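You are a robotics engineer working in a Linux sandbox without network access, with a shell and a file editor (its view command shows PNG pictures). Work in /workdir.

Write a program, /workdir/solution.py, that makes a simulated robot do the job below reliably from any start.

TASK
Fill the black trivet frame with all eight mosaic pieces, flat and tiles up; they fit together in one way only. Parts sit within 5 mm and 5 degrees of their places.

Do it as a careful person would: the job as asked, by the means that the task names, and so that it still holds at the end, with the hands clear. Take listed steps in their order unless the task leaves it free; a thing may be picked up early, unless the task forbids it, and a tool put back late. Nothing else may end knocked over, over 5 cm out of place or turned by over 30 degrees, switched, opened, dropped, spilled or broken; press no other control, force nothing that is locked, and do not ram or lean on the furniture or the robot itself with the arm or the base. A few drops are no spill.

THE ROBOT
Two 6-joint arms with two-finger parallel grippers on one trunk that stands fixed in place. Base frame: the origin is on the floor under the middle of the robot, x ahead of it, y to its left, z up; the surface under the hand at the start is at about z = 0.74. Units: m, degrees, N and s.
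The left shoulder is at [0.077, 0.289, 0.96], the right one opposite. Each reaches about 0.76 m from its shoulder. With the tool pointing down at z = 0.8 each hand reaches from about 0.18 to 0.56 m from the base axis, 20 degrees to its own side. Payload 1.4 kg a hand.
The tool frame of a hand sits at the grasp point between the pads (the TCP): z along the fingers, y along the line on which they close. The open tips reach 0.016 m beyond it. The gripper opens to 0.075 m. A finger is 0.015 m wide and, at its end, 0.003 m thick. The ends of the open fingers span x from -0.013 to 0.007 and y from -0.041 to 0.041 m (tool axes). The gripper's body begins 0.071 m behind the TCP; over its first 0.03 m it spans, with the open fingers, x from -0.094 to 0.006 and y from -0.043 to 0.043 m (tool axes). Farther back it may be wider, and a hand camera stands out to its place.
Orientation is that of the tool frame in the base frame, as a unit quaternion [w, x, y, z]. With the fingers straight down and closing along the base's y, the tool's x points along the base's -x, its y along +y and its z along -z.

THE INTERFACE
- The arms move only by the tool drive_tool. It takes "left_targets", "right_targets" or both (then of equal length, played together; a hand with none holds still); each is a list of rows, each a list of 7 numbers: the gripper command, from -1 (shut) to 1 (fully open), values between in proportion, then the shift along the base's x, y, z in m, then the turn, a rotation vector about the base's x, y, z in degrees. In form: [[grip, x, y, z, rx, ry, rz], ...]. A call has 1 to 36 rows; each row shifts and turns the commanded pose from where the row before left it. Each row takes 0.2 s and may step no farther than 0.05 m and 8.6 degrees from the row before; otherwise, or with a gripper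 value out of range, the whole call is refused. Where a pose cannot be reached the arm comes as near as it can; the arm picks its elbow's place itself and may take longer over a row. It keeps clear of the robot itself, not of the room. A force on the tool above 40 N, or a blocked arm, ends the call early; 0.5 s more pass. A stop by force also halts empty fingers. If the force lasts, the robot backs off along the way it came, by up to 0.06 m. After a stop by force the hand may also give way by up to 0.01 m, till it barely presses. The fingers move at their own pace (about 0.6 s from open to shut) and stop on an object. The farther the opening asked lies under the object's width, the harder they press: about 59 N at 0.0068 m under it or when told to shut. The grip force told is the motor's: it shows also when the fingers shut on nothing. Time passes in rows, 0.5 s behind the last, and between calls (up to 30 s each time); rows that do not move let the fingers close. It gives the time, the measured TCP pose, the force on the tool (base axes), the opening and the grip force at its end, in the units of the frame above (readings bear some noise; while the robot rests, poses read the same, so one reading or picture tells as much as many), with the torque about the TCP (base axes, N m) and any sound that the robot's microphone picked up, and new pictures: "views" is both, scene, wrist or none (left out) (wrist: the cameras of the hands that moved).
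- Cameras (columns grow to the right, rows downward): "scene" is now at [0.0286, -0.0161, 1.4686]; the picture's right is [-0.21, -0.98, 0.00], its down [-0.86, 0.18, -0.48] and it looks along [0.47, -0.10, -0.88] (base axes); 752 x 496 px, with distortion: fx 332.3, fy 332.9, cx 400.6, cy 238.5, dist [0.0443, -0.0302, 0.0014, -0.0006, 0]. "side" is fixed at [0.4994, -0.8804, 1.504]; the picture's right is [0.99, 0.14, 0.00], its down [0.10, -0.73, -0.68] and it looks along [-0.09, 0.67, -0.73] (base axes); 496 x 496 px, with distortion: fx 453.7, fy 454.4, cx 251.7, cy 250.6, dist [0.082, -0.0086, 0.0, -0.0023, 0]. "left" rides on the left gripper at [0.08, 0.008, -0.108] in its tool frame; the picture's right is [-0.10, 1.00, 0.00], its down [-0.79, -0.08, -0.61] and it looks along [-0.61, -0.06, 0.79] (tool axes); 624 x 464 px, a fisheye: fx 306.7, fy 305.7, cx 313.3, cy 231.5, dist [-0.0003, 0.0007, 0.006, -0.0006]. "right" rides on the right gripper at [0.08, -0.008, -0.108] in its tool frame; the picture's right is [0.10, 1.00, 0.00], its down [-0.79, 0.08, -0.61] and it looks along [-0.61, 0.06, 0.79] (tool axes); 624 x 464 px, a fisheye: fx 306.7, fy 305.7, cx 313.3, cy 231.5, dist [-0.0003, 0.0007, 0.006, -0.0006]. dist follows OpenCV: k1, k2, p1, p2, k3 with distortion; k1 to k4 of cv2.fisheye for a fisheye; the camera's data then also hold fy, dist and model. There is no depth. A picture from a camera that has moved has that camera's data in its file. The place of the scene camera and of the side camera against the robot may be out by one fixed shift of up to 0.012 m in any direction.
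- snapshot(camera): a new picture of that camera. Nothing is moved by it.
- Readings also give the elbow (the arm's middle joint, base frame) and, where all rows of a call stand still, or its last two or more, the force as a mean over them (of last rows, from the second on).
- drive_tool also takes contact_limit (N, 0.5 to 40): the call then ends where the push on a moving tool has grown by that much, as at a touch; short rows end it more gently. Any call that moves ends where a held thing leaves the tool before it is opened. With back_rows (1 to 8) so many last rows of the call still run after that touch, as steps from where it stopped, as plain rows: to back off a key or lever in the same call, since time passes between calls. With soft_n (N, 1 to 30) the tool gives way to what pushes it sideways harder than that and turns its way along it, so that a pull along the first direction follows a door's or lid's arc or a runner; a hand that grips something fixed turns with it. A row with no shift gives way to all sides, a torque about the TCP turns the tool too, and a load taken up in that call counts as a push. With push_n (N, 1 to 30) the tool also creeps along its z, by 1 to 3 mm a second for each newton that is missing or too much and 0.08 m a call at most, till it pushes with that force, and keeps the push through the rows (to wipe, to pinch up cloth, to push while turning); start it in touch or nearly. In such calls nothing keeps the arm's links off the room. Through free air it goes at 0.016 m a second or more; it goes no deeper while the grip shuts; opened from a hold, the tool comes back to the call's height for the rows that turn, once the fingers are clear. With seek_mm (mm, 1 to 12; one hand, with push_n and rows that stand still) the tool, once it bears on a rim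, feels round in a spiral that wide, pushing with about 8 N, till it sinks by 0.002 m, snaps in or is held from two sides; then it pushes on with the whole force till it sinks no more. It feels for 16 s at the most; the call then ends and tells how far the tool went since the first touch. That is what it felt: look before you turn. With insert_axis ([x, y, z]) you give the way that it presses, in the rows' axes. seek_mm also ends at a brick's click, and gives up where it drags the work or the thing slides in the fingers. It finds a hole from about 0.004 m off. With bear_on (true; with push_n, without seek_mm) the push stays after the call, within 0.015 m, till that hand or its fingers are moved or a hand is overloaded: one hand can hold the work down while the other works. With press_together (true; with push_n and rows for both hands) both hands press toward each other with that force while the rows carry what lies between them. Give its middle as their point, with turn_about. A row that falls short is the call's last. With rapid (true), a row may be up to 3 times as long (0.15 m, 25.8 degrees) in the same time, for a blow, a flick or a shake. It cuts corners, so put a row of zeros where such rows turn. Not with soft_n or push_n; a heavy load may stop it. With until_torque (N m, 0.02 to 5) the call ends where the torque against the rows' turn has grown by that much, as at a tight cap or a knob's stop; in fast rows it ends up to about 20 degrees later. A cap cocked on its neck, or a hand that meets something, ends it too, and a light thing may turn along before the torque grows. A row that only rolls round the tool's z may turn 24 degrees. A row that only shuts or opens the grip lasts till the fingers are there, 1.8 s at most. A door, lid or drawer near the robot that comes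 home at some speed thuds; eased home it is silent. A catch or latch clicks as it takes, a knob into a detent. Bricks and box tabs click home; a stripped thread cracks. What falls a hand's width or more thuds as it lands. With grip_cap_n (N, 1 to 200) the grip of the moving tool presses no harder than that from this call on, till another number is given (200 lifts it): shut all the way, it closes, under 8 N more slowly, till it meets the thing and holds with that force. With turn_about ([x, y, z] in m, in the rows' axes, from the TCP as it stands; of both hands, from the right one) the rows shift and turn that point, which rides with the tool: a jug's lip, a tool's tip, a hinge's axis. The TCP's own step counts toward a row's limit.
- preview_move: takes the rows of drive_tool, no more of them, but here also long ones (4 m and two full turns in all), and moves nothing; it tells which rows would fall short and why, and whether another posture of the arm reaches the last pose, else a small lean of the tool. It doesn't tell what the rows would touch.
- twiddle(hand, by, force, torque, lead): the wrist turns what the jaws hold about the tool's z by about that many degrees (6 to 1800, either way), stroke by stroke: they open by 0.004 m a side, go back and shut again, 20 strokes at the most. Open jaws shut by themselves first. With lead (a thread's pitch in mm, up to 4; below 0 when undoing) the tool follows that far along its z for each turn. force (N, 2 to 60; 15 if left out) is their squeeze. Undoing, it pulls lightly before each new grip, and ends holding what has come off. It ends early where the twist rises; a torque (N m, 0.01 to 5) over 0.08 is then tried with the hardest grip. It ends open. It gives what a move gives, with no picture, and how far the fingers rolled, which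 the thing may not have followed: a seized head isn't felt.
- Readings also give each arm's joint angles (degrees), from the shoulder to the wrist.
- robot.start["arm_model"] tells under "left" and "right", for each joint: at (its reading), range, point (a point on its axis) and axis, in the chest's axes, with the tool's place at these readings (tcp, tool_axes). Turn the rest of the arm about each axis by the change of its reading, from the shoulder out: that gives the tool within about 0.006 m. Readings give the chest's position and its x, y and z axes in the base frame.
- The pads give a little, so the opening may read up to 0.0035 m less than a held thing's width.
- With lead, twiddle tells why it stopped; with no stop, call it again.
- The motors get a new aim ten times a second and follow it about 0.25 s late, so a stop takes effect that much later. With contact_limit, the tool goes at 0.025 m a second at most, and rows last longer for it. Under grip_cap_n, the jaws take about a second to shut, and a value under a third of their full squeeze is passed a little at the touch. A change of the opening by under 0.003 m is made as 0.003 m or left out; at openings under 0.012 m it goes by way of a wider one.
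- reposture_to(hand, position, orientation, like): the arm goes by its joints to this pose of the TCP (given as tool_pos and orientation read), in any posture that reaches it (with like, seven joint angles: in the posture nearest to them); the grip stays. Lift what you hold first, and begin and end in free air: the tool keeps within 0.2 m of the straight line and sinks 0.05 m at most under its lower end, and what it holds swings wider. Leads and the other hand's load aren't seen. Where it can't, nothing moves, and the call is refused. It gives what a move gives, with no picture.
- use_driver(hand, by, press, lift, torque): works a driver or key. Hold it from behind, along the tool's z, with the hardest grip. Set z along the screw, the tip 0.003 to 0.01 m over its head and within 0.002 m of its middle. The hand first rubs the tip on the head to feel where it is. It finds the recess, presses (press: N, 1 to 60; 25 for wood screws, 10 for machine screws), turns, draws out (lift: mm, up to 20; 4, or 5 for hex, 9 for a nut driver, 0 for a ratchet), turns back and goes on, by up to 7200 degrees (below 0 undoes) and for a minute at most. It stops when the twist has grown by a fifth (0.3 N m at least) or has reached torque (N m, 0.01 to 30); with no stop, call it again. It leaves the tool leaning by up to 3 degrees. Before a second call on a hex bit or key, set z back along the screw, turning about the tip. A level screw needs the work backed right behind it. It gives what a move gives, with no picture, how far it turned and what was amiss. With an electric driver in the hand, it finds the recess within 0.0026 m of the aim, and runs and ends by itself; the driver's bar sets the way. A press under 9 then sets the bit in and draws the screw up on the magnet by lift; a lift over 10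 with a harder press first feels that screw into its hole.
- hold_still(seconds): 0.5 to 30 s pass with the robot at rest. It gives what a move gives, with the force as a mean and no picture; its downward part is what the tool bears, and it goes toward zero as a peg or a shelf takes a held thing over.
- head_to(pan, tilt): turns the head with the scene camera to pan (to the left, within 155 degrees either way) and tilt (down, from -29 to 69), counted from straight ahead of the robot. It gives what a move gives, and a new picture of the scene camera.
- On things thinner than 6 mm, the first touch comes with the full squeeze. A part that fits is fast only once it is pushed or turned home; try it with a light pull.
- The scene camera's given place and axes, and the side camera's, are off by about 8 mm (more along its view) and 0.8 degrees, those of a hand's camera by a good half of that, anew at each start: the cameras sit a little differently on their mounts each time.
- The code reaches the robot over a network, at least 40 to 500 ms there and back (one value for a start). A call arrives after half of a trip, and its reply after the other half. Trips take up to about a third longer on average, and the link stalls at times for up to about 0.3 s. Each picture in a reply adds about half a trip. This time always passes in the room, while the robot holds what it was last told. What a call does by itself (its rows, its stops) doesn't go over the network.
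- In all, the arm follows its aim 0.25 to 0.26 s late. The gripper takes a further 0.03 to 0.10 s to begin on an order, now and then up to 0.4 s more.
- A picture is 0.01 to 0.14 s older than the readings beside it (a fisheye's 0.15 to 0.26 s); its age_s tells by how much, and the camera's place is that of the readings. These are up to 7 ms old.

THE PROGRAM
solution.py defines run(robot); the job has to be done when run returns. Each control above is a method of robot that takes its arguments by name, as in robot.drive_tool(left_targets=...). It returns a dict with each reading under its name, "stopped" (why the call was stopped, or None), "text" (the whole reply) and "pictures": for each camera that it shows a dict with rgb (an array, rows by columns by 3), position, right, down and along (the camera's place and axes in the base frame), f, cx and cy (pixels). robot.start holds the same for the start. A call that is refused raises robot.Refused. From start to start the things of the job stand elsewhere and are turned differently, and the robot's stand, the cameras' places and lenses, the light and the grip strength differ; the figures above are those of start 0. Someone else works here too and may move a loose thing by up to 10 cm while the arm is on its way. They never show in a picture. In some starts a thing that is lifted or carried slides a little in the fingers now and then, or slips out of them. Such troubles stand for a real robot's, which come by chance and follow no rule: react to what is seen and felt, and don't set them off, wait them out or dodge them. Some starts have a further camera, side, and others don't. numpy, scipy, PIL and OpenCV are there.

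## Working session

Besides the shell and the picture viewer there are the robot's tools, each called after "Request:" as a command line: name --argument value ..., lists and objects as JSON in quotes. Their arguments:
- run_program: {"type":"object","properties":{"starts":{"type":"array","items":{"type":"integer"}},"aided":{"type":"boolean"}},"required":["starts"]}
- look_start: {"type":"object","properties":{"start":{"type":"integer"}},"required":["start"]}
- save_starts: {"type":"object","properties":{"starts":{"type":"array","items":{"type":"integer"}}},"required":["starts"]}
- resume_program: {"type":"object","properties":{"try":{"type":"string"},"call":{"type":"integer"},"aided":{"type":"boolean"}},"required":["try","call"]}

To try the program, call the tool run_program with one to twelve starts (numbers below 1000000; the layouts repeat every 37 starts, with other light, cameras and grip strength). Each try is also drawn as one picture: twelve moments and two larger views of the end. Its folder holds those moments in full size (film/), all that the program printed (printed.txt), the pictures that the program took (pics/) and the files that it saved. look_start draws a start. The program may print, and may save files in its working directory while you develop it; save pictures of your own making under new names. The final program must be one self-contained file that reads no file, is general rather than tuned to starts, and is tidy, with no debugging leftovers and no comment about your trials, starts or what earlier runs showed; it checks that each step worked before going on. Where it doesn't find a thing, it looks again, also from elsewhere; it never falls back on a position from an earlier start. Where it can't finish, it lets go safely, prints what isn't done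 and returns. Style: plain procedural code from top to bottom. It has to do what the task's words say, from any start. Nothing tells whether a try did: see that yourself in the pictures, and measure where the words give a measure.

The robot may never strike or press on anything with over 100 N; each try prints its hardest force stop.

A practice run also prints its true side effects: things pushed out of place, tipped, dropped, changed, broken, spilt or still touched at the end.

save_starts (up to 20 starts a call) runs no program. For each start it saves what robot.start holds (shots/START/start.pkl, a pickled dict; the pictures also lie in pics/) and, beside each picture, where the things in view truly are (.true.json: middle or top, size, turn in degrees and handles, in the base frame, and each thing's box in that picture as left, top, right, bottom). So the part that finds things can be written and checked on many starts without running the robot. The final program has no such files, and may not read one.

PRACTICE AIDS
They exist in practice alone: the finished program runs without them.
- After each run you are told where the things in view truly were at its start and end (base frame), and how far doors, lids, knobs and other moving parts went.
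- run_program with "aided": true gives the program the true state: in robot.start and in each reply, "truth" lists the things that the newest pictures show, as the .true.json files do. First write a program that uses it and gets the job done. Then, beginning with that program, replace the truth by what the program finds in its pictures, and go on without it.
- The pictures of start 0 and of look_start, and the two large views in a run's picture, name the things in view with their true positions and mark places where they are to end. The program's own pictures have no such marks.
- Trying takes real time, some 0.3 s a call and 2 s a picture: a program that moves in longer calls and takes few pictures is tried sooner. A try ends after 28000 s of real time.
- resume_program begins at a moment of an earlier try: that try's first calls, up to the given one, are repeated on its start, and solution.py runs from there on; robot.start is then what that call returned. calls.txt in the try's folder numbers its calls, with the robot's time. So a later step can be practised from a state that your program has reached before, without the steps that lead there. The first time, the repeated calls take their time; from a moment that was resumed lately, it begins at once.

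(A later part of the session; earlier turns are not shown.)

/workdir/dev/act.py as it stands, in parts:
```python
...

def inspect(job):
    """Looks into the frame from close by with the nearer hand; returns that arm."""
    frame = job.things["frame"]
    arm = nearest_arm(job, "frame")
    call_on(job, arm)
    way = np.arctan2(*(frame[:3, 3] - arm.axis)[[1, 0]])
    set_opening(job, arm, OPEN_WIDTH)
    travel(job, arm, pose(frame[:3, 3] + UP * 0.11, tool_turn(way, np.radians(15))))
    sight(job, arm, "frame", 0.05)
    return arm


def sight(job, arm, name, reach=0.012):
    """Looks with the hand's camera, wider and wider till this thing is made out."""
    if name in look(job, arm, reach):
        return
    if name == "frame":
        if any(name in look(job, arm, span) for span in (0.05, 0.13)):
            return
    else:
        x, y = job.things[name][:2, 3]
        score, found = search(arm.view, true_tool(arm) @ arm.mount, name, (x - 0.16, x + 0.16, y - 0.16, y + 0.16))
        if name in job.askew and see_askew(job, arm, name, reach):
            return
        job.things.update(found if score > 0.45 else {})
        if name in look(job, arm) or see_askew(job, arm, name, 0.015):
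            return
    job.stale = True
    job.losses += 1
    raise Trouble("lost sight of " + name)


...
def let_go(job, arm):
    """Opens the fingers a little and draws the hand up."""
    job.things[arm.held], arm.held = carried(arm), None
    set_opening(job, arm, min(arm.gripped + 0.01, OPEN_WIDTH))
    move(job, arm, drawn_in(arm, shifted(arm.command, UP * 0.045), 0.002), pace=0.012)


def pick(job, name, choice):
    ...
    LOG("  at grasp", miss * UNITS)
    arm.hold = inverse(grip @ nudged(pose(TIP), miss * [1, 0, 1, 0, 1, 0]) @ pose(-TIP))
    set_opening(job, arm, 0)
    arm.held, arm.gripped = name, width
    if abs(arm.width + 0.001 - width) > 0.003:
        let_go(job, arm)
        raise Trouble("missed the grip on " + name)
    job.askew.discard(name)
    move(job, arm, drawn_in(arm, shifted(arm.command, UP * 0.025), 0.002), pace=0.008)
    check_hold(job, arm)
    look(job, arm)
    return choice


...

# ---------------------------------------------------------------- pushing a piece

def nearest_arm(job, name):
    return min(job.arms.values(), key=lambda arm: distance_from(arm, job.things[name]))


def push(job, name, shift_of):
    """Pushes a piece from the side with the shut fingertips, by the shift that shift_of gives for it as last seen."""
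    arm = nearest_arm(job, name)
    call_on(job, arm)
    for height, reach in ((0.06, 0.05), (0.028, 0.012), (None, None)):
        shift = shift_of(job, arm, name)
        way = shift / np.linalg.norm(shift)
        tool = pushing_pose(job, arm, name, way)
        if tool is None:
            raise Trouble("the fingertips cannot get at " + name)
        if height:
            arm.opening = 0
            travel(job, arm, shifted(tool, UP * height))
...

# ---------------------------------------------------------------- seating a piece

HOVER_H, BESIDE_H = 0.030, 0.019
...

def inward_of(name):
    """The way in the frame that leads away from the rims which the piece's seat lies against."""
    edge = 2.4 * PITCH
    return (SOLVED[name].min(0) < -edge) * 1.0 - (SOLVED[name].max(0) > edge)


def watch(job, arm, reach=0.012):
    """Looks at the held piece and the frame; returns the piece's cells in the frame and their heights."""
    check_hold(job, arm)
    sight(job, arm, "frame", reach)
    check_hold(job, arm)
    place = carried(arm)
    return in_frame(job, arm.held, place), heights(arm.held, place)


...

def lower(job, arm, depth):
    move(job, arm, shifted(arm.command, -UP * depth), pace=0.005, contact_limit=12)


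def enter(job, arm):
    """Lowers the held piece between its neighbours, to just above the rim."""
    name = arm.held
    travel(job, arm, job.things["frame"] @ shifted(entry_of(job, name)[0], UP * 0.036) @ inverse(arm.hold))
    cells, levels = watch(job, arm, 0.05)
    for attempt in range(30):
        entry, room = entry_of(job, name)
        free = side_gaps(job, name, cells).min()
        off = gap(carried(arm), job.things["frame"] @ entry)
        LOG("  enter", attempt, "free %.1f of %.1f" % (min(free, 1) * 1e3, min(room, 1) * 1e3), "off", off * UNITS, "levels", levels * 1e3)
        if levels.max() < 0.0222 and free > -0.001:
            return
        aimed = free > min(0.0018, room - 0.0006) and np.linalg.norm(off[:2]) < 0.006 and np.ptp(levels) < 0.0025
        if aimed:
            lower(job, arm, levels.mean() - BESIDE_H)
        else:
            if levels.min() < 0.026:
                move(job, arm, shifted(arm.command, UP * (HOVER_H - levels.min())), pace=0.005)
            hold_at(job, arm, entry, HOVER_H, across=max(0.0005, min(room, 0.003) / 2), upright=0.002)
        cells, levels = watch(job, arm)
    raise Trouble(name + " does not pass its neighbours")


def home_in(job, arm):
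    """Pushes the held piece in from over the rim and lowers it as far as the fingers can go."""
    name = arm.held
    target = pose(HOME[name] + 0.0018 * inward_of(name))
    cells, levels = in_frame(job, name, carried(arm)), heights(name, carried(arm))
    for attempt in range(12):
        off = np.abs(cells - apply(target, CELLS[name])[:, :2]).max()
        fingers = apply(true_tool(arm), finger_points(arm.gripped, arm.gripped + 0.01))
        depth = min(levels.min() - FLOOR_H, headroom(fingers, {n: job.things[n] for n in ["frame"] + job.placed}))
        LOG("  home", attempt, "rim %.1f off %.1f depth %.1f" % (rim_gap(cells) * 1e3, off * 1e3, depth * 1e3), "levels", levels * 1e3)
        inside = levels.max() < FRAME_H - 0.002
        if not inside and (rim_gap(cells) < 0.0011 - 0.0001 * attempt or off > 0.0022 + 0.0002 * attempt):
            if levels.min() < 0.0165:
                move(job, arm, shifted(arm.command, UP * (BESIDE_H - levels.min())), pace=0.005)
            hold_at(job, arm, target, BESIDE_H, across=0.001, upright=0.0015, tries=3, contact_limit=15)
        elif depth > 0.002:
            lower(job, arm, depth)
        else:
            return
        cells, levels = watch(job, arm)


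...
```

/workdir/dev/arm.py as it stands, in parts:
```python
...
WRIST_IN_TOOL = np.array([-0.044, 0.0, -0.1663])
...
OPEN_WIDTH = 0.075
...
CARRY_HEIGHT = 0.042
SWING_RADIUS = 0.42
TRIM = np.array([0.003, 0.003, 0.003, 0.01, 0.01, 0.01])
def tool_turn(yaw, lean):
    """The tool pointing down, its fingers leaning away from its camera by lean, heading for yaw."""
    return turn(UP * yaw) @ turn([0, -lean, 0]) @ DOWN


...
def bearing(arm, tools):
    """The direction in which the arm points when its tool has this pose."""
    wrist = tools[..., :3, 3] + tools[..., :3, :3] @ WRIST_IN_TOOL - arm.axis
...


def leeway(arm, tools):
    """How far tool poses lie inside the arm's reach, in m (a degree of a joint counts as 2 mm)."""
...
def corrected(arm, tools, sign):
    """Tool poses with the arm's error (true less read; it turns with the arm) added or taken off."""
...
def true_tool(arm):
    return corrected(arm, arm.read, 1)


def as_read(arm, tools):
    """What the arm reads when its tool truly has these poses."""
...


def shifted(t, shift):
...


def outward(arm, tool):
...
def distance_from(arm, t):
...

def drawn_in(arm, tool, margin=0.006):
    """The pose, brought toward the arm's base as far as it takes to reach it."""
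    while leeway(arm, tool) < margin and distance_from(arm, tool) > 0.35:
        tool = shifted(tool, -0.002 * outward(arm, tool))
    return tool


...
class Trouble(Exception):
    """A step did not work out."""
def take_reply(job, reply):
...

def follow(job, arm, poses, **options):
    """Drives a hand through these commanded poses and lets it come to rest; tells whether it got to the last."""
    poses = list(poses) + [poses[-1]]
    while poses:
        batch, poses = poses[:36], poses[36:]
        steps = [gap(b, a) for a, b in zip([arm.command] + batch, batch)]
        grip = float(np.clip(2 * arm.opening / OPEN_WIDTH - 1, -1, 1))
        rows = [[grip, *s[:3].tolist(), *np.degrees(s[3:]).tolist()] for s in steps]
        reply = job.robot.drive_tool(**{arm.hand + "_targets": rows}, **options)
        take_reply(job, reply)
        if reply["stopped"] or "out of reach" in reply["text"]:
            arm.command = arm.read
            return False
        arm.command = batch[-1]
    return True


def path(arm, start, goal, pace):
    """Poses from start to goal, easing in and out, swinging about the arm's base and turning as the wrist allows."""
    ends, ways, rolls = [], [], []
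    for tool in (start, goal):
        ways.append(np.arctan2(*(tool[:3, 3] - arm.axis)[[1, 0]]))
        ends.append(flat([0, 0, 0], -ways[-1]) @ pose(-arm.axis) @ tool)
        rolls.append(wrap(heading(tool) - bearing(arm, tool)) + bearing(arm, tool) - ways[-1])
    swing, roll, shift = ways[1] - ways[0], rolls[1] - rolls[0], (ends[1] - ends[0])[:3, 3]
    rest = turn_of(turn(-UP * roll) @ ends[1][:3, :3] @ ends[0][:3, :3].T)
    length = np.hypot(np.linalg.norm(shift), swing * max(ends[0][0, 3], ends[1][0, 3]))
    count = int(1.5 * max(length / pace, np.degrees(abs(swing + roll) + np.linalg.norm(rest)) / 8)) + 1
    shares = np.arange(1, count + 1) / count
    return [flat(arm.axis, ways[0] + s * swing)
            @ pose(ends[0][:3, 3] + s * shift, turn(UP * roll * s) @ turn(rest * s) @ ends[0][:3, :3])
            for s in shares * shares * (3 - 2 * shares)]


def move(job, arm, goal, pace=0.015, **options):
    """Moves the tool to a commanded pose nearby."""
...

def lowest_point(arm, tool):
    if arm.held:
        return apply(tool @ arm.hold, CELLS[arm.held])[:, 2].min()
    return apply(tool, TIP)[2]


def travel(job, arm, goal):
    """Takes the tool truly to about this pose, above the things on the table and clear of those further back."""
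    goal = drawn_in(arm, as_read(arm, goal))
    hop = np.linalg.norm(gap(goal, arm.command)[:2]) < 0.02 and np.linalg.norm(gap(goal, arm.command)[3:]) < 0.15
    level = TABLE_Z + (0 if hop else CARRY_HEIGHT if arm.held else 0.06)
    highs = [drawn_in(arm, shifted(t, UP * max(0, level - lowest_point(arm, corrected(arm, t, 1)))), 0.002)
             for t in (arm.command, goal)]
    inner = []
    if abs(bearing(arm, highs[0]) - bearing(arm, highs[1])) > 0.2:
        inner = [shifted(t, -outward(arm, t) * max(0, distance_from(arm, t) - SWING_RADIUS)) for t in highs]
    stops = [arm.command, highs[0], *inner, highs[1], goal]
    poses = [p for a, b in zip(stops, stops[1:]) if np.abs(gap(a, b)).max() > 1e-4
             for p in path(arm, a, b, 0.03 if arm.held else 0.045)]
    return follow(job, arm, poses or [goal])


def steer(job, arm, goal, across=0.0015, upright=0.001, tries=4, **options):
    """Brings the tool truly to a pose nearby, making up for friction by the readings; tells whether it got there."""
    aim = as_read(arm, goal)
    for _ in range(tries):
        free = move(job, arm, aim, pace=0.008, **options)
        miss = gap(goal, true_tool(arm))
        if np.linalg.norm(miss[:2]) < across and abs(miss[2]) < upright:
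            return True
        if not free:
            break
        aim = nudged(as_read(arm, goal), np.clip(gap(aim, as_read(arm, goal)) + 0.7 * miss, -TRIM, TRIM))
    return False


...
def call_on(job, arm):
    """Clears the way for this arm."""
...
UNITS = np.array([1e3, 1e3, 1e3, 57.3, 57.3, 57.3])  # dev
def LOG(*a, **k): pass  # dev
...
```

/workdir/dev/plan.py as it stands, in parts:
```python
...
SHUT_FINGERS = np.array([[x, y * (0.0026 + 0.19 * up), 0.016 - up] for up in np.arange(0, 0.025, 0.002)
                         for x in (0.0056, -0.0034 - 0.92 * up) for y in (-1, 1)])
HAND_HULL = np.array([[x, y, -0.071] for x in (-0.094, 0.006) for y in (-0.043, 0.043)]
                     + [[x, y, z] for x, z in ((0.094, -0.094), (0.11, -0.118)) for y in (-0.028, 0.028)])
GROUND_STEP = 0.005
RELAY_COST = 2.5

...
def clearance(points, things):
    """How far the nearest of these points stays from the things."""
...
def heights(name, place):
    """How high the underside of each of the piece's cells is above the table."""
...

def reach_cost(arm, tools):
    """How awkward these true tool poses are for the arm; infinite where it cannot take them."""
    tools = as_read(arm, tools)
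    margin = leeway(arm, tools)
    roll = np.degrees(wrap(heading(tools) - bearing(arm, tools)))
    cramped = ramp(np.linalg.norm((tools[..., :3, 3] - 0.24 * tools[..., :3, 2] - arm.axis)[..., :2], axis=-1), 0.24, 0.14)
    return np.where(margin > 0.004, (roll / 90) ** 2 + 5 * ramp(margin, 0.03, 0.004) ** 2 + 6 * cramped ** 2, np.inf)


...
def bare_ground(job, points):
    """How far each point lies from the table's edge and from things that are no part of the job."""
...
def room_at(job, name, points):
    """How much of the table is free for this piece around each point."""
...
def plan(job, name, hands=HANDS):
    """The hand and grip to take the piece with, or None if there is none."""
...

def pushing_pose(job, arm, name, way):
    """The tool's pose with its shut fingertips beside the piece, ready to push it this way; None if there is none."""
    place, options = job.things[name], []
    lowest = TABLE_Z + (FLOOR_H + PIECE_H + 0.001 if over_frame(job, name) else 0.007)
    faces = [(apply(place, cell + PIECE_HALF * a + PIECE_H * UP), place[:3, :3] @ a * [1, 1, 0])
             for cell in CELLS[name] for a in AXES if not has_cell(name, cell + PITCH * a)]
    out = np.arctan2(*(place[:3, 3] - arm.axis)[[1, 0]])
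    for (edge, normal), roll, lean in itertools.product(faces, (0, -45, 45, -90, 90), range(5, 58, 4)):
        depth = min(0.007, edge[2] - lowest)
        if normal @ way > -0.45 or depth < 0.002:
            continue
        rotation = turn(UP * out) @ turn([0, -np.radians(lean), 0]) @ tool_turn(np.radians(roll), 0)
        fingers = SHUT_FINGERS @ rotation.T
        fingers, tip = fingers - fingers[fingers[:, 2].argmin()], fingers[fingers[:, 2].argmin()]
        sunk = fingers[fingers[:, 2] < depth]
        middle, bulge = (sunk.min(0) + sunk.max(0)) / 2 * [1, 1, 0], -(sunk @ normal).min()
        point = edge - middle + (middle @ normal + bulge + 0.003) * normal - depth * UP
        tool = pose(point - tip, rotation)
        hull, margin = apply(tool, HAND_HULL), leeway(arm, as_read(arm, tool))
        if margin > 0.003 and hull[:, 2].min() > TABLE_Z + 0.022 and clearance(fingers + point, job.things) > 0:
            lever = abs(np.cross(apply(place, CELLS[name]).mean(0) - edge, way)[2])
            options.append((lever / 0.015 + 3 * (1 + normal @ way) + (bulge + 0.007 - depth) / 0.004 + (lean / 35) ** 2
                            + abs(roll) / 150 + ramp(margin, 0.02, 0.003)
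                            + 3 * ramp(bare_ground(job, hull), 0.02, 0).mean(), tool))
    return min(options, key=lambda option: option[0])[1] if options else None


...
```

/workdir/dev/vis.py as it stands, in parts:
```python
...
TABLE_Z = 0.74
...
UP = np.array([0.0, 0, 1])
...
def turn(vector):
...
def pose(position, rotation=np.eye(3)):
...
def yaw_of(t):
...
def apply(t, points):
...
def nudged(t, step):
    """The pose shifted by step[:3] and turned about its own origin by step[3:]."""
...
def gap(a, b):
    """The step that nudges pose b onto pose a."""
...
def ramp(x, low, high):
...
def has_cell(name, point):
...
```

Request:
run_program --starts '[28,32,33,36]' --aided true

```text
start 28: the program ran to its end; ended at 132 s after 64 calls; force stops 0; side effects: none; picture: runs/016_start28/film.png
truly, at the start (base frame, m): trivet frame middle [0.417, -0.308, 0.747], turned -82.0 degrees; mosaic piece middle [0.57, -0.411, 0.748], turned -90.0 degrees; mosaic piece middle [0.686, 0.049, 0.748], turned -121.0 degrees; mosaic piece middle [0.475, -0.646, 0.748], turned 178.0 degrees; mosaic piece middle [0.381, -0.116, 0.748], turned 145.0 degrees; mosaic piece middle [0.572, -0.283, 0.748], turned -17.0 degrees; mosaic piece middle [0.464, 0.165, 0.748], turned 140.0 degrees; mosaic piece middle [0.752, -0.545, 0.748], turned -147.0 degrees; mosaic piece middle [0.519, -0.071, 0.748], turned -15.0 degrees
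truly, at the end (base frame, m): trivet frame middle [0.417, -0.308, 0.747], turned -82.0 degrees; mosaic piece middle [0.57, -0.411, 0.748], turned -90.0 degrees; mosaic piece middle [0.686, 0.049, 0.748], turned -121.0 degrees; mosaic piece middle [0.475, -0.646, 0.748], turned 178.0 degrees; mosaic piece middle [0.381, -0.116, 0.748], turned 145.0 degrees; mosaic piece middle [0.572, -0.283, 0.748], turned -17.0 degrees; mosaic piece middle [0.464, 0.165, 0.748], turned 140.0 degrees; mosaic piece middle [0.714, -0.534, 0.748], turned -123.0 degrees; mosaic piece middle [0.519, -0.071, 0.748], turned -15.0 degrees
truly, parts that move: gift carton left top flap turns from 90 (shut) to 0 (open) degrees: 0 at the start, 0 to 0 on the way, 0 at the end; gift carton front top flap turns from 90 (shut) to 0 (open) degrees: 0 at the start, 0 to 0 on the way, 0 at the end; gift carton left wall turns from 90 (shut) to 0 (open) degrees: 2 at the start, 2 to 2 on the way, 2 at the end

start 32: the program ran to its end; ended at 32 s after 15 calls; force stops 0; side effects: none; picture: runs/016_start32/film.png
truly, at the start (base frame, m): trivet frame middle [0.58, -0.132, 0.747], turned 1.0 degrees; mosaic piece middle [0.44, -0.294, 0.748], turned -116.0 degrees; mosaic piece middle [0.561, 0.281, 0.748], turned 122.0 degrees; mosaic piece middle [0.448, -0.498, 0.748], turned -56.0 degrees; mosaic piece middle [0.504, 0.034, 0.748], turned -162.0 degrees; mosaic piece middle [0.744, -0.437, 0.748], turned 168.0 degrees; mosaic piece middle [0.432, 0.176, 0.748], turned 21.0 degrees; mosaic piece middle [0.64, -0.292, 0.748], turned 68.0 degrees; mosaic piece middle [0.414, -0.146, 0.748], turned -49.0 degrees
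truly, at the end (base frame, m): trivet frame middle [0.58, -0.132, 0.747], turned 1.0 degrees; mosaic piece middle [0.44, -0.294, 0.748], turned -116.0 degrees; mosaic piece middle [0.561, 0.281, 0.748], turned 122.0 degrees; mosaic piece middle [0.448, -0.498, 0.748], turned -56.0 degrees; mosaic piece middle [0.504, 0.034, 0.748], turned -162.0 degrees; mosaic piece middle [0.662, -0.415, 0.748], turned 168.0 degrees; mosaic piece middle [0.432, 0.176, 0.748], turned 21.0 degrees; mosaic piece middle [0.64, -0.292, 0.748], turned 68.0 degrees; mosaic piece middle [0.414, -0.146, 0.748], turned -49.0 degrees; leaflet middle [0.821, -0.14, 0.873], turned 90.0 degrees; label feeder middle [1.019, -0.43, 0.777], turned 90.0 degrees; gift carton left top flap middle [1.045, -0.25, 0.748], turned to 0.0 degrees (shut 90.0, open 0.0); gift carton front top flap middle [1.041, -0.215, 0.742], turned to 0.0 degrees (shut 90.0, open 0.0)
truly, parts that move: gift carton left top flap turns from 90 (shut) to 0 (open) degrees: 0 at the start, 0 to 0 on the way, 0 at the end; gift carton front top flap turns from 90 (shut) to 0 (open) degrees: 0 at the start, 0 to 0 on the way, 0 at the end; gift carton left wall turns from 90 (shut) to 0 (open) degrees: 2 at the start, 2 to 2 on the way, 2 at the end

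start 33: the program ran to its end; ended at 37 s after 16 calls; force stops 0; side effects: none; picture: runs/016_start33/film.png
truly, at the start (base frame, m): trivet frame middle [0.596, -0.083, 0.747], turned 173.0 degrees; mosaic piece middle [0.424, -0.184, 0.748], turned 167.0 degrees; mosaic piece middle [0.56, 0.231, 0.748], turned 131.0 degrees; mosaic piece middle [0.472, -0.442, 0.748], turned 108.0 degrees; mosaic piece middle [0.439, 0.081, 0.748], turned -170.0 degrees; mosaic piece middle [0.602, -0.416, 0.748], turned 40.0 degrees; mosaic piece middle [0.741, 0.225, 0.748], turned -48.0 degrees; mosaic piece middle [0.557, -0.266, 0.748], turned 85.0 degrees; mosaic piece middle [0.411, -0.085, 0.748], turned -63.0 degrees
truly, at the end (base frame, m): trivet frame middle [0.596, -0.083, 0.747], turned 173.0 degrees; mosaic piece middle [0.424, -0.184, 0.748], turned 167.0 degrees; mosaic piece middle [0.56, 0.231, 0.748], turned 131.0 degrees; mosaic piece middle [0.472, -0.442, 0.748], turned 108.0 degrees; mosaic piece middle [0.439, 0.081, 0.748], turned -170.0 degrees; mosaic piece middle [0.602, -0.416, 0.748], turned 40.0 degrees; mosaic piece middle [0.681, 0.284, 0.748], turned -38.0 degrees; mosaic piece middle [0.557, -0.266, 0.748], turned 85.0 degrees; mosaic piece middle [0.411, -0.085, 0.748], turned -63.0 degrees; leaflet middle [0.821, -0.09, 0.873], turned 90.0 degrees; red tape gun middle [1.126, 0.306, 0.769], turned -170.0 degrees; macadamia can middle [1.09, 0.16, 0.771], turned 100.0 degrees; gift carton right top flap middle [1.045, 0.02, 0.744], turned to -0.0 degrees (shut 90.0, open 0.0)
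truly, parts that move: gift carton right top flap turns from 90 (shut) to 0 (open) degrees: -0 at the start, -0 to -0 on the way, -0 at the end; gift carton back top flap turns from 90 (shut) to 0 (open) degrees: 0 at the start, 0 to 0 on the way, 0 at the end; gift carton right wall turns from 90 (shut) to 0 (open) degrees: 2 at the start, 2 to 2 on the way, 2 at the end

start 36: the program ran to its end; ended at 14 s after 7 calls; force stops 0; side effects: none; picture: runs/016_start36/film.png
truly, at the start (base frame, m): trivet frame middle [0.542, -0.248, 0.747], turned 78.0 degrees; mosaic piece middle [0.456, -0.506, 0.748], turned -159.0 degrees; mosaic piece middle [0.595, 0.0, 0.748], turned 21.0 degrees; mosaic piece middle [0.437, -0.665, 0.748], turned -97.0 degrees; mosaic piece middle [0.373, -0.313, 0.748], turned 159.0 degrees; mosaic piece middle [0.557, -0.452, 0.748], turned -39.0 degrees; mosaic piece middle [0.556, 0.117, 0.748], turned 27.0 degrees; mosaic piece middle [0.668, -0.62, 0.748], turned -96.0 degrees; mosaic piece middle [0.434, 0.035, 0.748], turned 54.0 degrees
truly, at the end (base frame, m): trivet frame middle [0.542, -0.248, 0.747], turned 78.0 degrees; mosaic piece middle [0.456, -0.506, 0.748], turned -159.0 degrees; mosaic piece middle [0.595, 0.0, 0.748], turned 21.0 degrees; mosaic piece middle [0.437, -0.665, 0.748], turned -97.0 degrees; mosaic piece middle [0.373, -0.313, 0.748], turned 159.0 degrees; mosaic piece middle [0.557, -0.452, 0.748], turned -39.0 degrees; mosaic piece middle [0.556, 0.117, 0.748], turned 27.0 degrees; mosaic piece middle [0.668, -0.62, 0.748], turned -96.0 degrees; mosaic piece middle [0.434, 0.035, 0.748], turned 54.0 degrees
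```

```bash
cd /workdir; for s in 28 32 33 36; do echo == $s; cat runs/016_start$s/out.txt | grep -v 'survey\|mount' | cut -c1-170; done
```

```text
== 28
[17] quarter [15.2 16.9 15.6 17.1]
orange [ 72.6 -51.6] -147.99999999999997 0.7003951596434458
[19] look orange 60/1.00
   !call 20 drive_tool  ['right hand out of reach, approached as far as the arm can: row 8 (row 8: the arm is stretched; short by 0.006 m and 4.0 degrees)']
[21] look orange 60/1.00
[26]   push orange at [ 0.1 -0.5 -1.3 -0.1 -0.1  0.1] by [-86.9  23.3   0. ] tool z [ 71.  -25.5 -65.6]
[27]   pushed [-91.9  24.3  -3.   -0.2   0.6   0.3]
[29] look orange 60/1.00
orange [ 71.4 -54.9] -139.87342441255626 0.699660303031509
[31] look orange 60/1.00
[33] look orange 60/0.99
[38]   push orange at [-0.4 -1.2 -1.4 -0.3  0.4  0. ] by [-86.9  23.3   0. ] tool z [ 61.6 -22.4 -75.5]
[39]   pushed [-92.5  23.3  -4.5  -0.    0.7  -0. ]
[41] look yellow 20/1.00 orange 60/1.00
orange [ 71.1 -55.1] -135.05444651392006 0.6978915800870706
[43] look yellow 17/1.00 orange 60/0.97
[45] look orange 59/0.96
[47]   push orange at [-0.5 -0.6 -0.4 -0.2  1.1 -0.1] by [-86.9  23.3   0. ] tool z [ 61.6 -22.5 -75.5]
[48]   pushed [-93.3  24.5  -5.5  -0.1   1.4  -0.1]
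[50] look yellow 20/0.94 orange 60/1.00
orange [ 70.6 -55.5] -133.42566571318082 0.6943459492728085
[52] look orange 59/0.98
[54] look orange 57/0.97
[59]   push orange at [ 1.1 -0.2  0.1 -0.3  0.3  0.1] by [-86.9  23.3   0. ] tool z [ 56.5 -20.7 -79.9]
[60]   pushed [-91.7  25.6  -2.4  -0.1   0.7  -0.1]
[62] look yellow 25/0.98 orange 60/1.00
white [72.4  6. ] -122.00000000000004 0.7056890786591205
Traceback (most recent call last):
  File "solution.py", line 13, in run
    drag(job,name)
    ~~~~^^^^^^^^^^
  File "/workdir/dev/act.py", line 234, in drag
    sight(job, push(job, name, drag_shift), name, 0.05)
               ~~~~^^^^^^^^^^^^^^^^^^^^^^^
  File "/workdir/dev/act.py", line 217, in push
    raise Trouble("the fingertips cannot get at " + name)
arm.Trouble: the fingertips cannot get at white
== 32
[5] quarter [21.6 22.8 19.5 21.8]
grey [ 73.2 -41.8] 168.0 0.6825130057690867
[7] look grey 60/0.99
[9] look grey 58/0.93
[12]   push grey at [ 0.6 -0.3  1.2 -0.1 -0.  -0.3] by [-86.9  23.3   0. ] tool z [ 74.  -14.9 -65.6]
[13]   pushed [-87.5  22.9   1.2  -0.2  -1.   -0.3]
[15] look grey 60/0.94
grey [ 66.2 -41.7] 168.00000000000014 0.6131743498750962
[15] plan grey right 35 lean 40 cost 7.2 direct
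orange [ 62.5 -29.2] 70.0 0.5652367380870216
[15] plan orange right 63 lean 28 cost 4.4 direct
== 33
[6] quarter [32.7 30.8 30.2 34.1]
green [73.4 25.3] -48.000000000000014 0.6752568263592588
[9] look green 60/0.95
[11] look green 60/0.88
[13]   push green at [-0.4  1.1  0.8  0.6  0.2 -0.3] by [-63.6  63.6   0. ] tool z [ 75.1  -7.8 -65.6]
[14]   pushed [-64.6  65.6   1.8  -0.   -0.6  -0.4]
[16] look green 60/0.92
green [68.3 28.9] -42.63006808878233 0.6227855189431876
[16] plan green left 10 lean 34 cost 14.9 [0.4 0.3]
grey [ 58.4 -39.3] 40.0 0.5324147979673042
[16] plan grey right 45 lean 28 cost 3.8 direct
== 36
[7] quarter [16.8 18.9 15.8 17.4]
orange [ 67.7 -62.7] -94.00000000000001 0.698119789147966
Traceback (most recent call last):
  File "solution.py", line 13, in run
    drag(job,name)
    ~~~~^^^^^^^^^^
  File "/workdir/dev/act.py", line 234, in drag
    sight(job, push(job, name, drag_shift), name, 0.05)
               ~~~~^^^^^^^^^^^^^^^^^^^^^^^
  File "/workdir/dev/act.py", line 217, in push
    raise Trouble("the fingertips cannot get at " + name)
arm.Trouble: the fingertips cannot get at orange
```

```bash
cd /workdir/dev; grep survey ../runs/016_start28/out.txt | tail -6; python - <<'E'
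def rep(a,b):
    global s
    assert s.count(a)==1,(s.count(a),a)
    s=s.replace(a,b)
s=open('plan.py').read()
i=s.index('def pushing_pose')
s=s[:i]+'''# ---------------------------------------------------------------- choosing pushes

def pose_beside(job, arm, name, edge, normal):
    """The tool's pose with its shut fingertips dipped beside this point of a piece's top edge: (cost, pose)."""
    depth = min(0.007, edge[2] - TABLE_Z - (FLOOR_H + PIECE_H + 0.001) * (heights(name, job.things[name]).max() > 0.011))
    out, options = np.arctan2(*(edge - arm.axis)[[1, 0]]), [(np.inf, None)]
    for roll, lean in itertools.product((0, -45, 45, -90, 90), range(5, 58, 4) if depth > 0.002 else ()):
        rotation = turn(UP * out) @ turn([0, -np.radians(lean), 0]) @ tool_turn(np.radians(roll), 0)
        fingers = SHUT_FINGERS @ rotation.T
        tip = fingers[fingers[:, 2].argmin()]
        sunk = fingers[fingers[:, 2] < tip[2] + depth]
        middle = (sunk.min(0) + sunk.max(0)) / 2 * [1, 1, 0]
        origin = edge - middle + (0.003 - ((sunk - middle) @ normal).min()) * normal - (tip[2] + depth) * UP
        tool = pose(origin, rotation)
        hull, margin = apply(tool, HAND_HULL), leeway(arm, as_read(arm, tool))
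        if margin > 0.003 and hull[:, 2].min() > TABLE_Z + 0.022 and clearance(fingers + origin, job.things) > 0:
            slope = (tip @ normal - (sunk @ normal).min()) / depth
            options.append((slope + (0.007 - depth) / 0.004 + (lean / 50) ** 2 + abs(roll) / 400
                            + 0.4 * ramp(margin, 0.02, 0.003) + 1.5 * ramp(bare_ground(job, hull), 0.02, 0).mean(), tool))
    return min(options, key=lambda option: option[0])


def slid(cells, edge, normal, way):
    """The places of a piece's cells, step by step, while a fingertip pushes this way on its edge and does not slip."""
    spread, track = ((cells - cells.mean(0)) ** 2).sum(1).mean(), []
    while len(track) < 45:
        middle = cells.mean(0)
        swing = np.cross(UP, edge - middle)
        force = way - swing * (swing @ way) / (spread + swing @ swing)
        if -force @ normal < 0.87 * np.linalg.norm(force):
            break
        spin = turn(UP * PUSH_STEP * (swing @ force) / spread)
        cells = (cells - middle) @ spin.T + middle + PUSH_STEP * force
        edge, normal = edge + PUSH_STEP * way, spin @ normal
        track.append(cells)
    return np.array(track)


def choose_push(job, arm, name, costs_of):
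    """The tool's pose beside the piece and its stroke from there that leave the piece best off by costs_of."""
    place, options = job.things[name], []
    for cell, side in itertools.product(CELLS[name], AXES):
        if has_cell(name, cell + PITCH * side):
            continue
        edge, normal = apply(place, cell + PIECE_HALF * side + PIECE_H * UP), turn(UP * yaw_of(place)) @ side
        awkward, tool = pose_beside(job, arm, name, edge, normal)
        for slant in np.radians(np.arange(-40, 41, 10)) if tool is not None else ():
            way = turn(UP * slant) @ -normal
            track = slid(apply(place, CELLS[name]), edge, normal, way)
            strokes = [way * (0.005 + PUSH_STEP * k) for k in range(1, len(track) + 1)]
            if strokes:
                costs = costs_of(job, arm, name, track) + awkward + slant ** 2
                costs[leeway(arm, as_read(arm, np.array([shifted(tool, s) for s in strokes]))) < 0.003] = np.inf
                options.append((costs.min(), tool, strokes[costs.argmin()]))
    cost, tool, stroke = min(options + [(np.inf, None, None)], key=lambda option: option[0])
    if np.isinf(cost):
        raise Trouble("the fingertips cannot get at " + name)
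    return tool, stroke


def into_reach(job, arm, name, track):
    """What speaks against each place along a piece's track: being out of easy reach, or near other things."""
    distances = np.linalg.norm((track - arm.axis)[..., :2], axis=-1)
    rooms = room_at(job, name, track).min(1)
    return (18 * ramp((distances.min(1) + distances.mean(1)) / 2, 0.48, 0.78) + 8 * ramp(distances.min(1), 0.3, 0.2)
            + 4 * ramp(rooms, 0.04, 0) + np.cumsum(ramp(rooms, 0.01, -0.005)) * 0.1)


def onto_seat(job, arm, name, track):
    """What speaks against each place along a piece's track: being off its seat, which is sought a little downhill."""
    frame, slope = job.things["frame"], job.things[name][:3, 2] * [1, 1, 0]
    aim = apply(frame, SOLVED[name] + 0.001 * inward_of(name)) + 0.002 * slope / (np.linalg.norm(slope) + 0.03)
    return np.sqrt(((track - aim)[..., :2] ** 2).sum(-1).mean(1)) / 0.0007
'''
rep('GROUND_STEP = 0.005\n','GROUND_STEP, PUSH_STEP = 0.005, 0.002\n')
rep('def reach_cost(','''def inward_of(name):
    """The way in the frame that leads away from the rims which the piece's seat lies against."""
    edge = 2.4 * PITCH
    return (SOLVED[name].min(0) < -edge) * 1.0 - (SOLVED[name].max(0) > edge)


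def reach_cost(''')
open('plan.py','w').write(s)

s=open('act.py').read()
i=s.index('def inward_of'); j=s.index('def watch'); s=s[:i]+s[j:]
i=s.index('def inspect'); j=s.index('def sight')
s=s[:i]+'''def nearest_arm(job, name):
    return min(job.arms.values(), key=lambda arm: distance_from(arm, job.things[name]))


def inspect(job, name, height=0.1):
    """Looks at a thing from close by with the nearer hand; returns that arm."""
    arm, place = nearest_arm(job, name), job.things[name]
    call_on(job, arm)
    arm.opening = OPEN_WIDTH
    way, lean = np.arctan2(*(place[:3, 3] - arm.axis)[[1, 0]]), 0.15 + 0.3 * ramp(distance_from(arm, place), 0.45, 0.65)
    travel(job, arm, pose([*place[:2, 3], TABLE_Z + height], tool_turn(way, lean)))
    sight(job, arm, name, 0.05)
    return arm


'''+s[j:]
i=s.index('def nearest_arm',s.index('pushing a piece')); j=s.index('# ---------------------------------------------------------------- seating')
s=s[:i]+'''def push(job, arm, name, costs_of):
    """Pushes a piece from the side with the shut fingertips."""
    arm.opening = 0
    for _ in range(3):
        travel(job, arm, shifted(choose_push(job, arm, name, costs_of)[0], UP * 0.03))
        sight(job, arm, name)
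        tool, stroke = choose_push(job, arm, name, costs_of)
        if np.linalg.norm(gap(tool, true_tool(arm))[3:]) < 0.35:
            break
    travel(job, arm, shifted(tool, UP * 0.014))
    steer(job, arm, tool, across=0.002, upright=0.0012, contact_limit=14)
    LOG("  push", name, "at", gap(true_tool(arm), tool) * UNITS, "by", stroke * 1e3, "tool z", tool[:3, 2] * 100)
    move(job, arm, shifted(arm.command, stroke), pace=0.006, contact_limit=25)
    LOG("  pushed", gap(true_tool(arm), tool) * UNITS)
    move(job, arm, drawn_in(arm, shifted(arm.command, UP * 0.045 - 0.003 * stroke / np.linalg.norm(stroke)), 0.002))
    job.things[name] = shifted(job.things[name], 0.6 * stroke)


def drag(job, name):
    """Slides a piece that cannot be gripped where it lies to a better place."""
    arm = inspect(job, name)
    if plan(job, name) is None:
        push(job, arm, name, into_reach)
        sight(job, arm, name, 0.05)


'''+s[j:]
rep('        inspect(job)\n','        inspect(job, "frame")\n')
open('act.py','w').write(s)
E
```

```text
[5] survey green 0.90 [46.8 17.2] 140
[5] survey grey 0.89 [ 56.5 -26.8] -18
[5] survey white 0.89 [68.5  5.6] -122
[6] survey frame 0.74 [ 41.8 -29.5] 7
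[7] survey orange 0.76 [ 72.6 -51.6] -148
[17] survey frame 0.88 [ 42.5 -31.4] 3
```

Request:
run_program --starts '[28,36]' --aided true

```text
start 28: the program ran to its end; ended at 43 s after 25 calls; force stops 0; side effects: none; picture: runs/017_start28/film.png
truly, at the start (base frame, m): trivet frame middle [0.417, -0.308, 0.747], turned -82.0 degrees; mosaic piece middle [0.57, -0.411, 0.748], turned -90.0 degrees; mosaic piece middle [0.686, 0.049, 0.748], turned -121.0 degrees; mosaic piece middle [0.475, -0.646, 0.748], turned 178.0 degrees; mosaic piece middle [0.381, -0.116, 0.748], turned 145.0 degrees; mosaic piece middle [0.572, -0.283, 0.748], turned -17.0 degrees; mosaic piece middle [0.464, 0.165, 0.748], turned 140.0 degrees; mosaic piece middle [0.752, -0.545, 0.748], turned -147.0 degrees; mosaic piece middle [0.519, -0.071, 0.748], turned -15.0 degrees
truly, at the end (base frame, m): trivet frame middle [0.417, -0.308, 0.747], turned -82.0 degrees; mosaic piece middle [0.57, -0.411, 0.748], turned -90.0 degrees; mosaic piece middle [0.686, 0.049, 0.748], turned -121.0 degrees; mosaic piece middle [0.475, -0.646, 0.748], turned 178.0 degrees; mosaic piece middle [0.381, -0.116, 0.748], turned 145.0 degrees; mosaic piece middle [0.572, -0.283, 0.748], turned -17.0 degrees; mosaic piece middle [0.464, 0.165, 0.748], turned 140.0 degrees; mosaic piece middle [0.752, -0.545, 0.748], turned -147.0 degrees; mosaic piece middle [0.519, -0.071, 0.748], turned -15.0 degrees; leaflet middle [0.771, -0.24, 0.873], turned 90.0 degrees; label feeder middle [0.969, -0.53, 0.777], turned 90.0 degrees; gift carton left top flap middle [0.995, -0.35, 0.748], turned to 0.0 degrees (shut 90.0, open 0.0); gift carton front top flap middle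 [0.991, -0.315, 0.742], turned to 0.0 degrees (shut 90.0, open 0.0)
truly, parts that move: gift carton left top flap turns from 90 (shut) to 0 (open) degrees: 0 at the start, 0 to 0 on the way, 0 at the end; gift carton front top flap turns from 90 (shut) to 0 (open) degrees: 0 at the start, 0 to 0 on the way, 0 at the end

start 36: the program ran to its end; ended at 23 s after 13 calls; force stops 1, the hardest at 40 N; side effects: none; picture: runs/017_start36/film.png
truly, at the start (base frame, m): trivet frame middle [0.542, -0.248, 0.747], turned 78.0 degrees; mosaic piece middle [0.456, -0.506, 0.748], turned -159.0 degrees; mosaic piece middle [0.595, 0.0, 0.748], turned 21.0 degrees; mosaic piece middle [0.437, -0.665, 0.748], turned -97.0 degrees; mosaic piece middle [0.373, -0.313, 0.748], turned 159.0 degrees; mosaic piece middle [0.557, -0.452, 0.748], turned -39.0 degrees; mosaic piece middle [0.556, 0.117, 0.748], turned 27.0 degrees; mosaic piece middle [0.668, -0.62, 0.748], turned -96.0 degrees; mosaic piece middle [0.434, 0.035, 0.748], turned 54.0 degrees
truly, at the end (base frame, m): trivet frame middle [0.542, -0.248, 0.747], turned 78.0 degrees; mosaic piece middle [0.456, -0.506, 0.748], turned -159.0 degrees; mosaic piece middle [0.595, 0.0, 0.748], turned 21.0 degrees; mosaic piece middle [0.437, -0.665, 0.748], turned -97.0 degrees; mosaic piece middle [0.373, -0.313, 0.748], turned 159.0 degrees; mosaic piece middle [0.557, -0.452, 0.748], turned -39.0 degrees; mosaic piece middle [0.556, 0.117, 0.748], turned 27.0 degrees; mosaic piece middle [0.668, -0.62, 0.748], turned -96.0 degrees; mosaic piece middle [0.434, 0.035, 0.748], turned 54.0 degrees; leaflet middle [0.771, -0.24, 0.873], turned 90.0 degrees; label feeder middle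 [0.969, -0.53, 0.777], turned 90.0 degrees
```

```bash
cd /workdir; for s in 28 36; do echo == $s; cat runs/017_start$s/out.txt | grep -v 'survey\|mount\|^    \|^  File' | cut -c1-220; done; grep -n 'Trouble\|line' runs/017_start28/out.txt | tail -5
```

```text
== 28
[7] quarter [15.2 16.9 15.6 17. ]
orange [ 72.9 -51.8] -147.99999999999997 0.7032935972275993
[9] look yellow 30/1.00 orange 60/1.00
   !call 10 drive_tool  ["right hand out of reach, approached as far as the arm can: row 5 (row 5: the arm can't take that pose from this posture; short by 0.004 m and 2.0 degrees)"]
[11] look yellow 29/1.00 orange 42/1.00
   !call 12 drive_tool  ["right hand out of reach, approached as far as the arm can: row 5 (row 5: the arm can't take that pose from this posture; short by 0.004 m and 2.0 degrees)"]
[13] look yellow 29/1.00 orange 29/1.00
   !call 14 drive_tool  ["right hand out of reach, approached as far as the arm can: row 5 (row 5: the arm can't take that pose from this posture; short by 0.003 m and 2.0 degrees)"]
[15] look yellow 28/1.00 orange 19/1.00
   !call 16 drive_tool  ["right hand out of reach, approached as far as the arm can: row 5 (row 5: the arm can't take that pose from this posture; short by 0.005 m and 2.0 degrees)"]
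   !call 17 drive_tool  ["right hand out of reach, approached as far as the arm can: row 3 (row 3: the arm can't take that pose from this posture; short by 0.004 m and 2.0 degrees)"]
[17]   push orange at [-78.   68.6  67.6 -34.6  31.2  67.9] by [6.  3.7 0. ] tool z [ 66.  -25.4 -70.7]
   !call 18 drive_tool  ["right hand out of reach, approached as far as the arm can: row 2 (row 2: the arm can't take that pose from this posture; short by 0.005 m and 0.0 degrees)"]
[18]   pushed [-74.1  69.6  72.4 -35.2  30.6  67.5]
[20] look yellow 25/0.96 orange 25/0.95 blue 29/0.96
orange [ 74.9 -54.9] -148.42690863715572 0.7323913206547278
[22] look yellow 31/0.99 orange 60/1.00
   !call 23 drive_tool  ["right hand out of reach, approached as far as the arm can: row 6 (row 6: the arm can't take that pose from this posture; short by 0.004 m and 3.0 degrees)"]
[24] look yellow 29/1.00
[25] look yellow 30/1.00
[25] askew orange 0.00 heights [0. 0. 0. 0. 0.]
Traceback (most recent call last):
arm.Trouble: lost sight of orange
== 36
[7] quarter [16.8 18.9 15.8 17.4]
orange [ 67.6 -62.7] -94.00000000000001 0.697236430488253
[9] look blue 42/1.00 grey 60/0.96
[10] look orange 60/0.94 blue 37/0.98 grey 60/0.95
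   !call 11 drive_tool stopped in row 6 (right hand): the force on the tool passed its limit at 40 N (the readings are from after the ["right hand out of reach, approached as far as the arm can: row 5 (row 5: the arm can
[12] look yellow 22/0.93 blue 48/0.99 grey 60/0.95
[13] look 
[13] askew orange 0.00 heights [0. 0. 0. 0. 0.]
Traceback (most recent call last):
arm.Trouble: lost sight of orange
39:  File "/workdir/dev/act.py", line 229, in drag
42:  File "/workdir/dev/act.py", line 212, in push
45:  File "/workdir/dev/act.py", line 99, in sight
46:    raise Trouble("lost sight of " + name)
47:arm.Trouble: lost sight of orange
```

View /workdir/runs/017_start36/film.png

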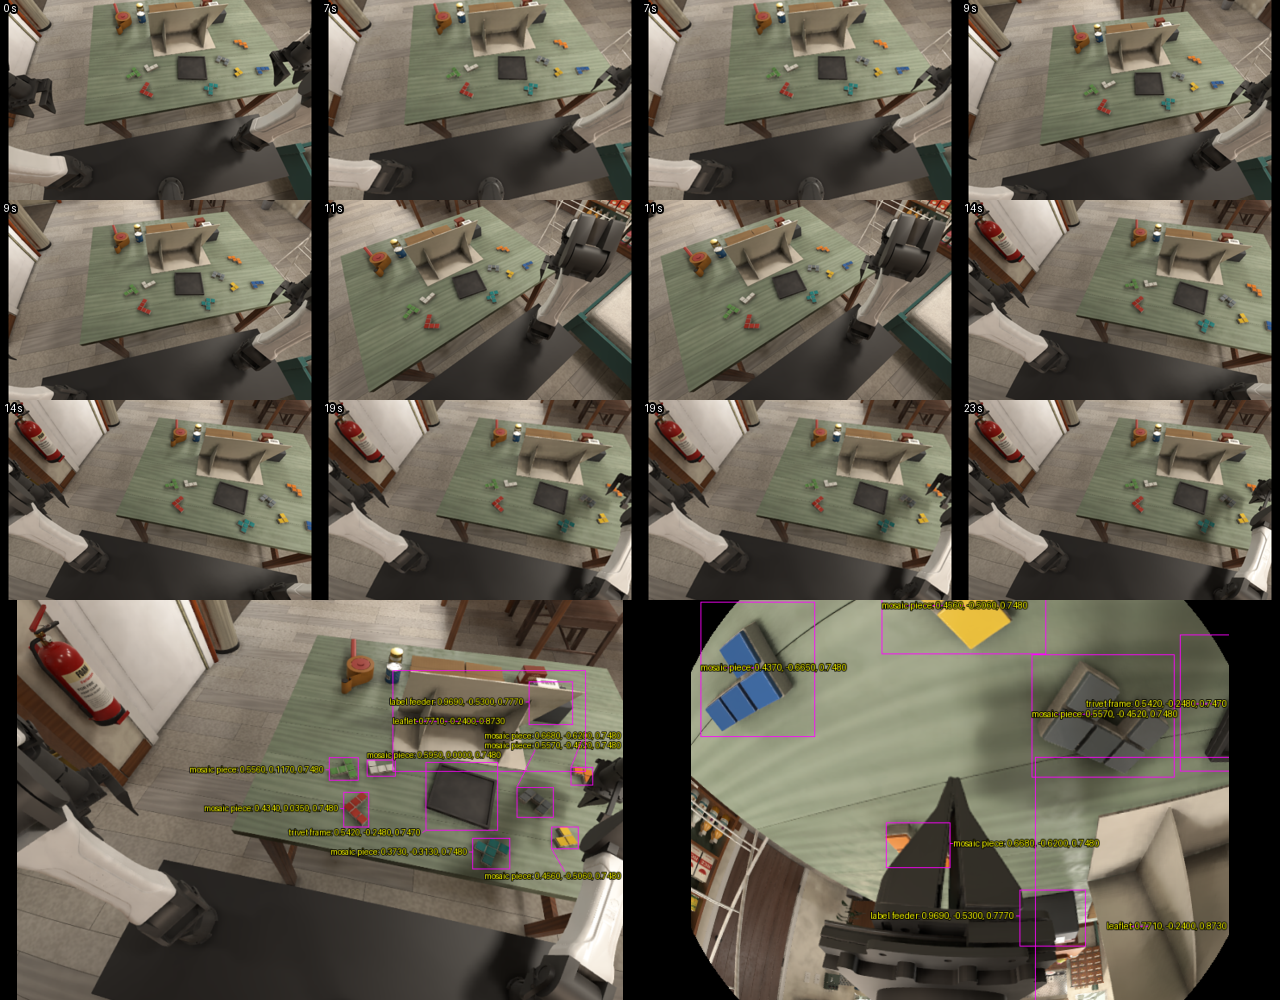

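```bash
cd /workdir/dev; python - <<'E'
def rep(a,b):
    global s
    assert s.count(a)==1,(s.count(a),a)
    s=s.replace(a,b)
s=open('arm.py').read()
i=s.index('def follow'); j=s.index('def path')
s=s[:i]+'''def in_rows(start, poses):
    """The poses, with more put between those that lie too far apart for one row."""
    for a, b in zip([start] + poses, poses):
        step = gap(b, a)
        count = int(max(np.linalg.norm(step[:3]) / 0.049, np.degrees(np.linalg.norm(step[3:])) / 8.5)) + 1
        yield from (nudged(a, step * k / count) for k in range(1, count + 1))


def follow(job, arm, poses, **options):
    """Drives a hand through these commanded poses and lets it come to rest; tells whether it got to the last."""
    poses = list(in_rows(arm.command, poses + poses[-1:]))
    while poses:
        batch, poses = poses[:36], poses[36:]
        steps = [gap(b, a) for a, b in zip([arm.command] + batch, batch)]
        grip = float(np.clip(2 * arm.opening / OPEN_WIDTH - 1, -1, 1))
        rows = [[grip, *s[:3].tolist(), *np.degrees(s[3:]).tolist()] for s in steps]
        reply = job.robot.drive_tool(**{arm.hand + "_targets": rows}, **options)
        take_reply(job, reply)
        if reply["stopped"] or "out of reach" in reply["text"]:
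            arm.command = arm.read
            return False
        arm.command = batch[-1]
    return True


'''+s[j:]
i=s.index('def travel'); j=s.index('def steer')
s=s[:i]+'''def travel(job, arm, goal):
    """Takes the tool truly to about this pose, above the things on the table and clear of those further back."""
    goal = drawn_in(arm, as_read(arm, goal))
    change = gap(goal, arm.command)
    stops = [arm.command, goal]
    if np.linalg.norm(change[:2]) > 0.02 or np.linalg.norm(change[3:]) > 0.15:
        level = TABLE_Z + (CARRY_HEIGHT if arm.held else 0.06)
        highs = [shifted(t, UP * max(0, level - lowest_point(arm, corrected(arm, t, 1)))) for t in stops]
        swings = abs(bearing(arm, highs[0]) - bearing(arm, highs[1])) > 0.2
        back = 1 if swings else 0.07 * (np.linalg.norm(change[3:]) > 0.5)
        inner = [shifted(t, -outward(arm, t) * np.clip(wrist_radius(arm, t) - SWING_RADIUS, 0, back)) for t in highs]
        stops = [arm.command, highs[0], *inner, highs[1], goal]
    poses = [drawn_in(arm, p, 0.004) for a, b in zip(stops, stops[1:]) if np.abs(gap(a, b)).max() > 1e-4
             for p in path(arm, a, b, 0.03 if arm.held else 0.045)]
    return follow(job, arm, poses or [goal])


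'''+s[j:]
rep('''def drawn_in(''','''def wrist_radius(arm, tool):
    """How far out the hand stands, taken halfway between the fingers and the wrist."""
    return distance_from(arm, tool @ pose(WRIST_IN_TOOL / 2))


def drawn_in(''')
rep("SWING_RADIUS = 0.42","SWING_RADIUS = 0.43")
open('arm.py','w').write(s)
s=open('act.py').read()
rep('''    steer(job, arm, tool, across=0.002, upright=0.0012, contact_limit=14)
''','''    steer(job, arm, tool, across=0.002, upright=0.0012, contact_limit=14)
    if np.linalg.norm(gap(tool, true_tool(arm))[:3]) > 0.006:
        rise(job, arm, 0.045)
        raise Trouble("the fingertips do not get beside " + name)
''')
rep('''    move(job, arm, drawn_in(arm, shifted(arm.command, UP * 0.045 - 0.003 * stroke / np.linalg.norm(stroke)), 0.002))
''','''    rise(job, arm, 0.045)
''')
rep('''    move(job, arm, drawn_in(arm, shifted(arm.command, UP * 0.045), 0.002), pace=0.012)
''','''    rise(job, arm, 0.045)
''')
rep('''    move(job, arm, drawn_in(arm, shifted(arm.command, UP * 0.025), 0.002), pace=0.008)
''','''    rise(job, arm, 0.025)
''')
rep('''                move(job, arm, shifted(arm.command, UP * (HOVER_H - levels.min())), pace=0.005)
''','''                rise(job, arm, HOVER_H - levels.min())
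''')
rep('''                move(job, arm, shifted(arm.command, UP * (BESIDE_H - levels.min())), pace=0.005)
''','''                rise(job, arm, BESIDE_H - levels.min())
''')
rep('''def lower(job, arm, depth):
    move(job, arm, shifted(arm.command, -UP * depth), pace=0.005, contact_limit=12)


''','')
open('act.py','w').write(s)
s=open('arm.py').read()
rep('''def lowest_point(''','''def rise(job, arm, height):
    move(job, arm, drawn_in(arm, shifted(arm.command, UP * height), 0.002), pace=max(0.005, height / 4))


def lower(job, arm, depth):
    move(job, arm, shifted(arm.command, -UP * depth), pace=0.005, contact_limit=12)


def lowest_point(''')
open('arm.py','w').write(s)
E
```

```text
(no output)
```

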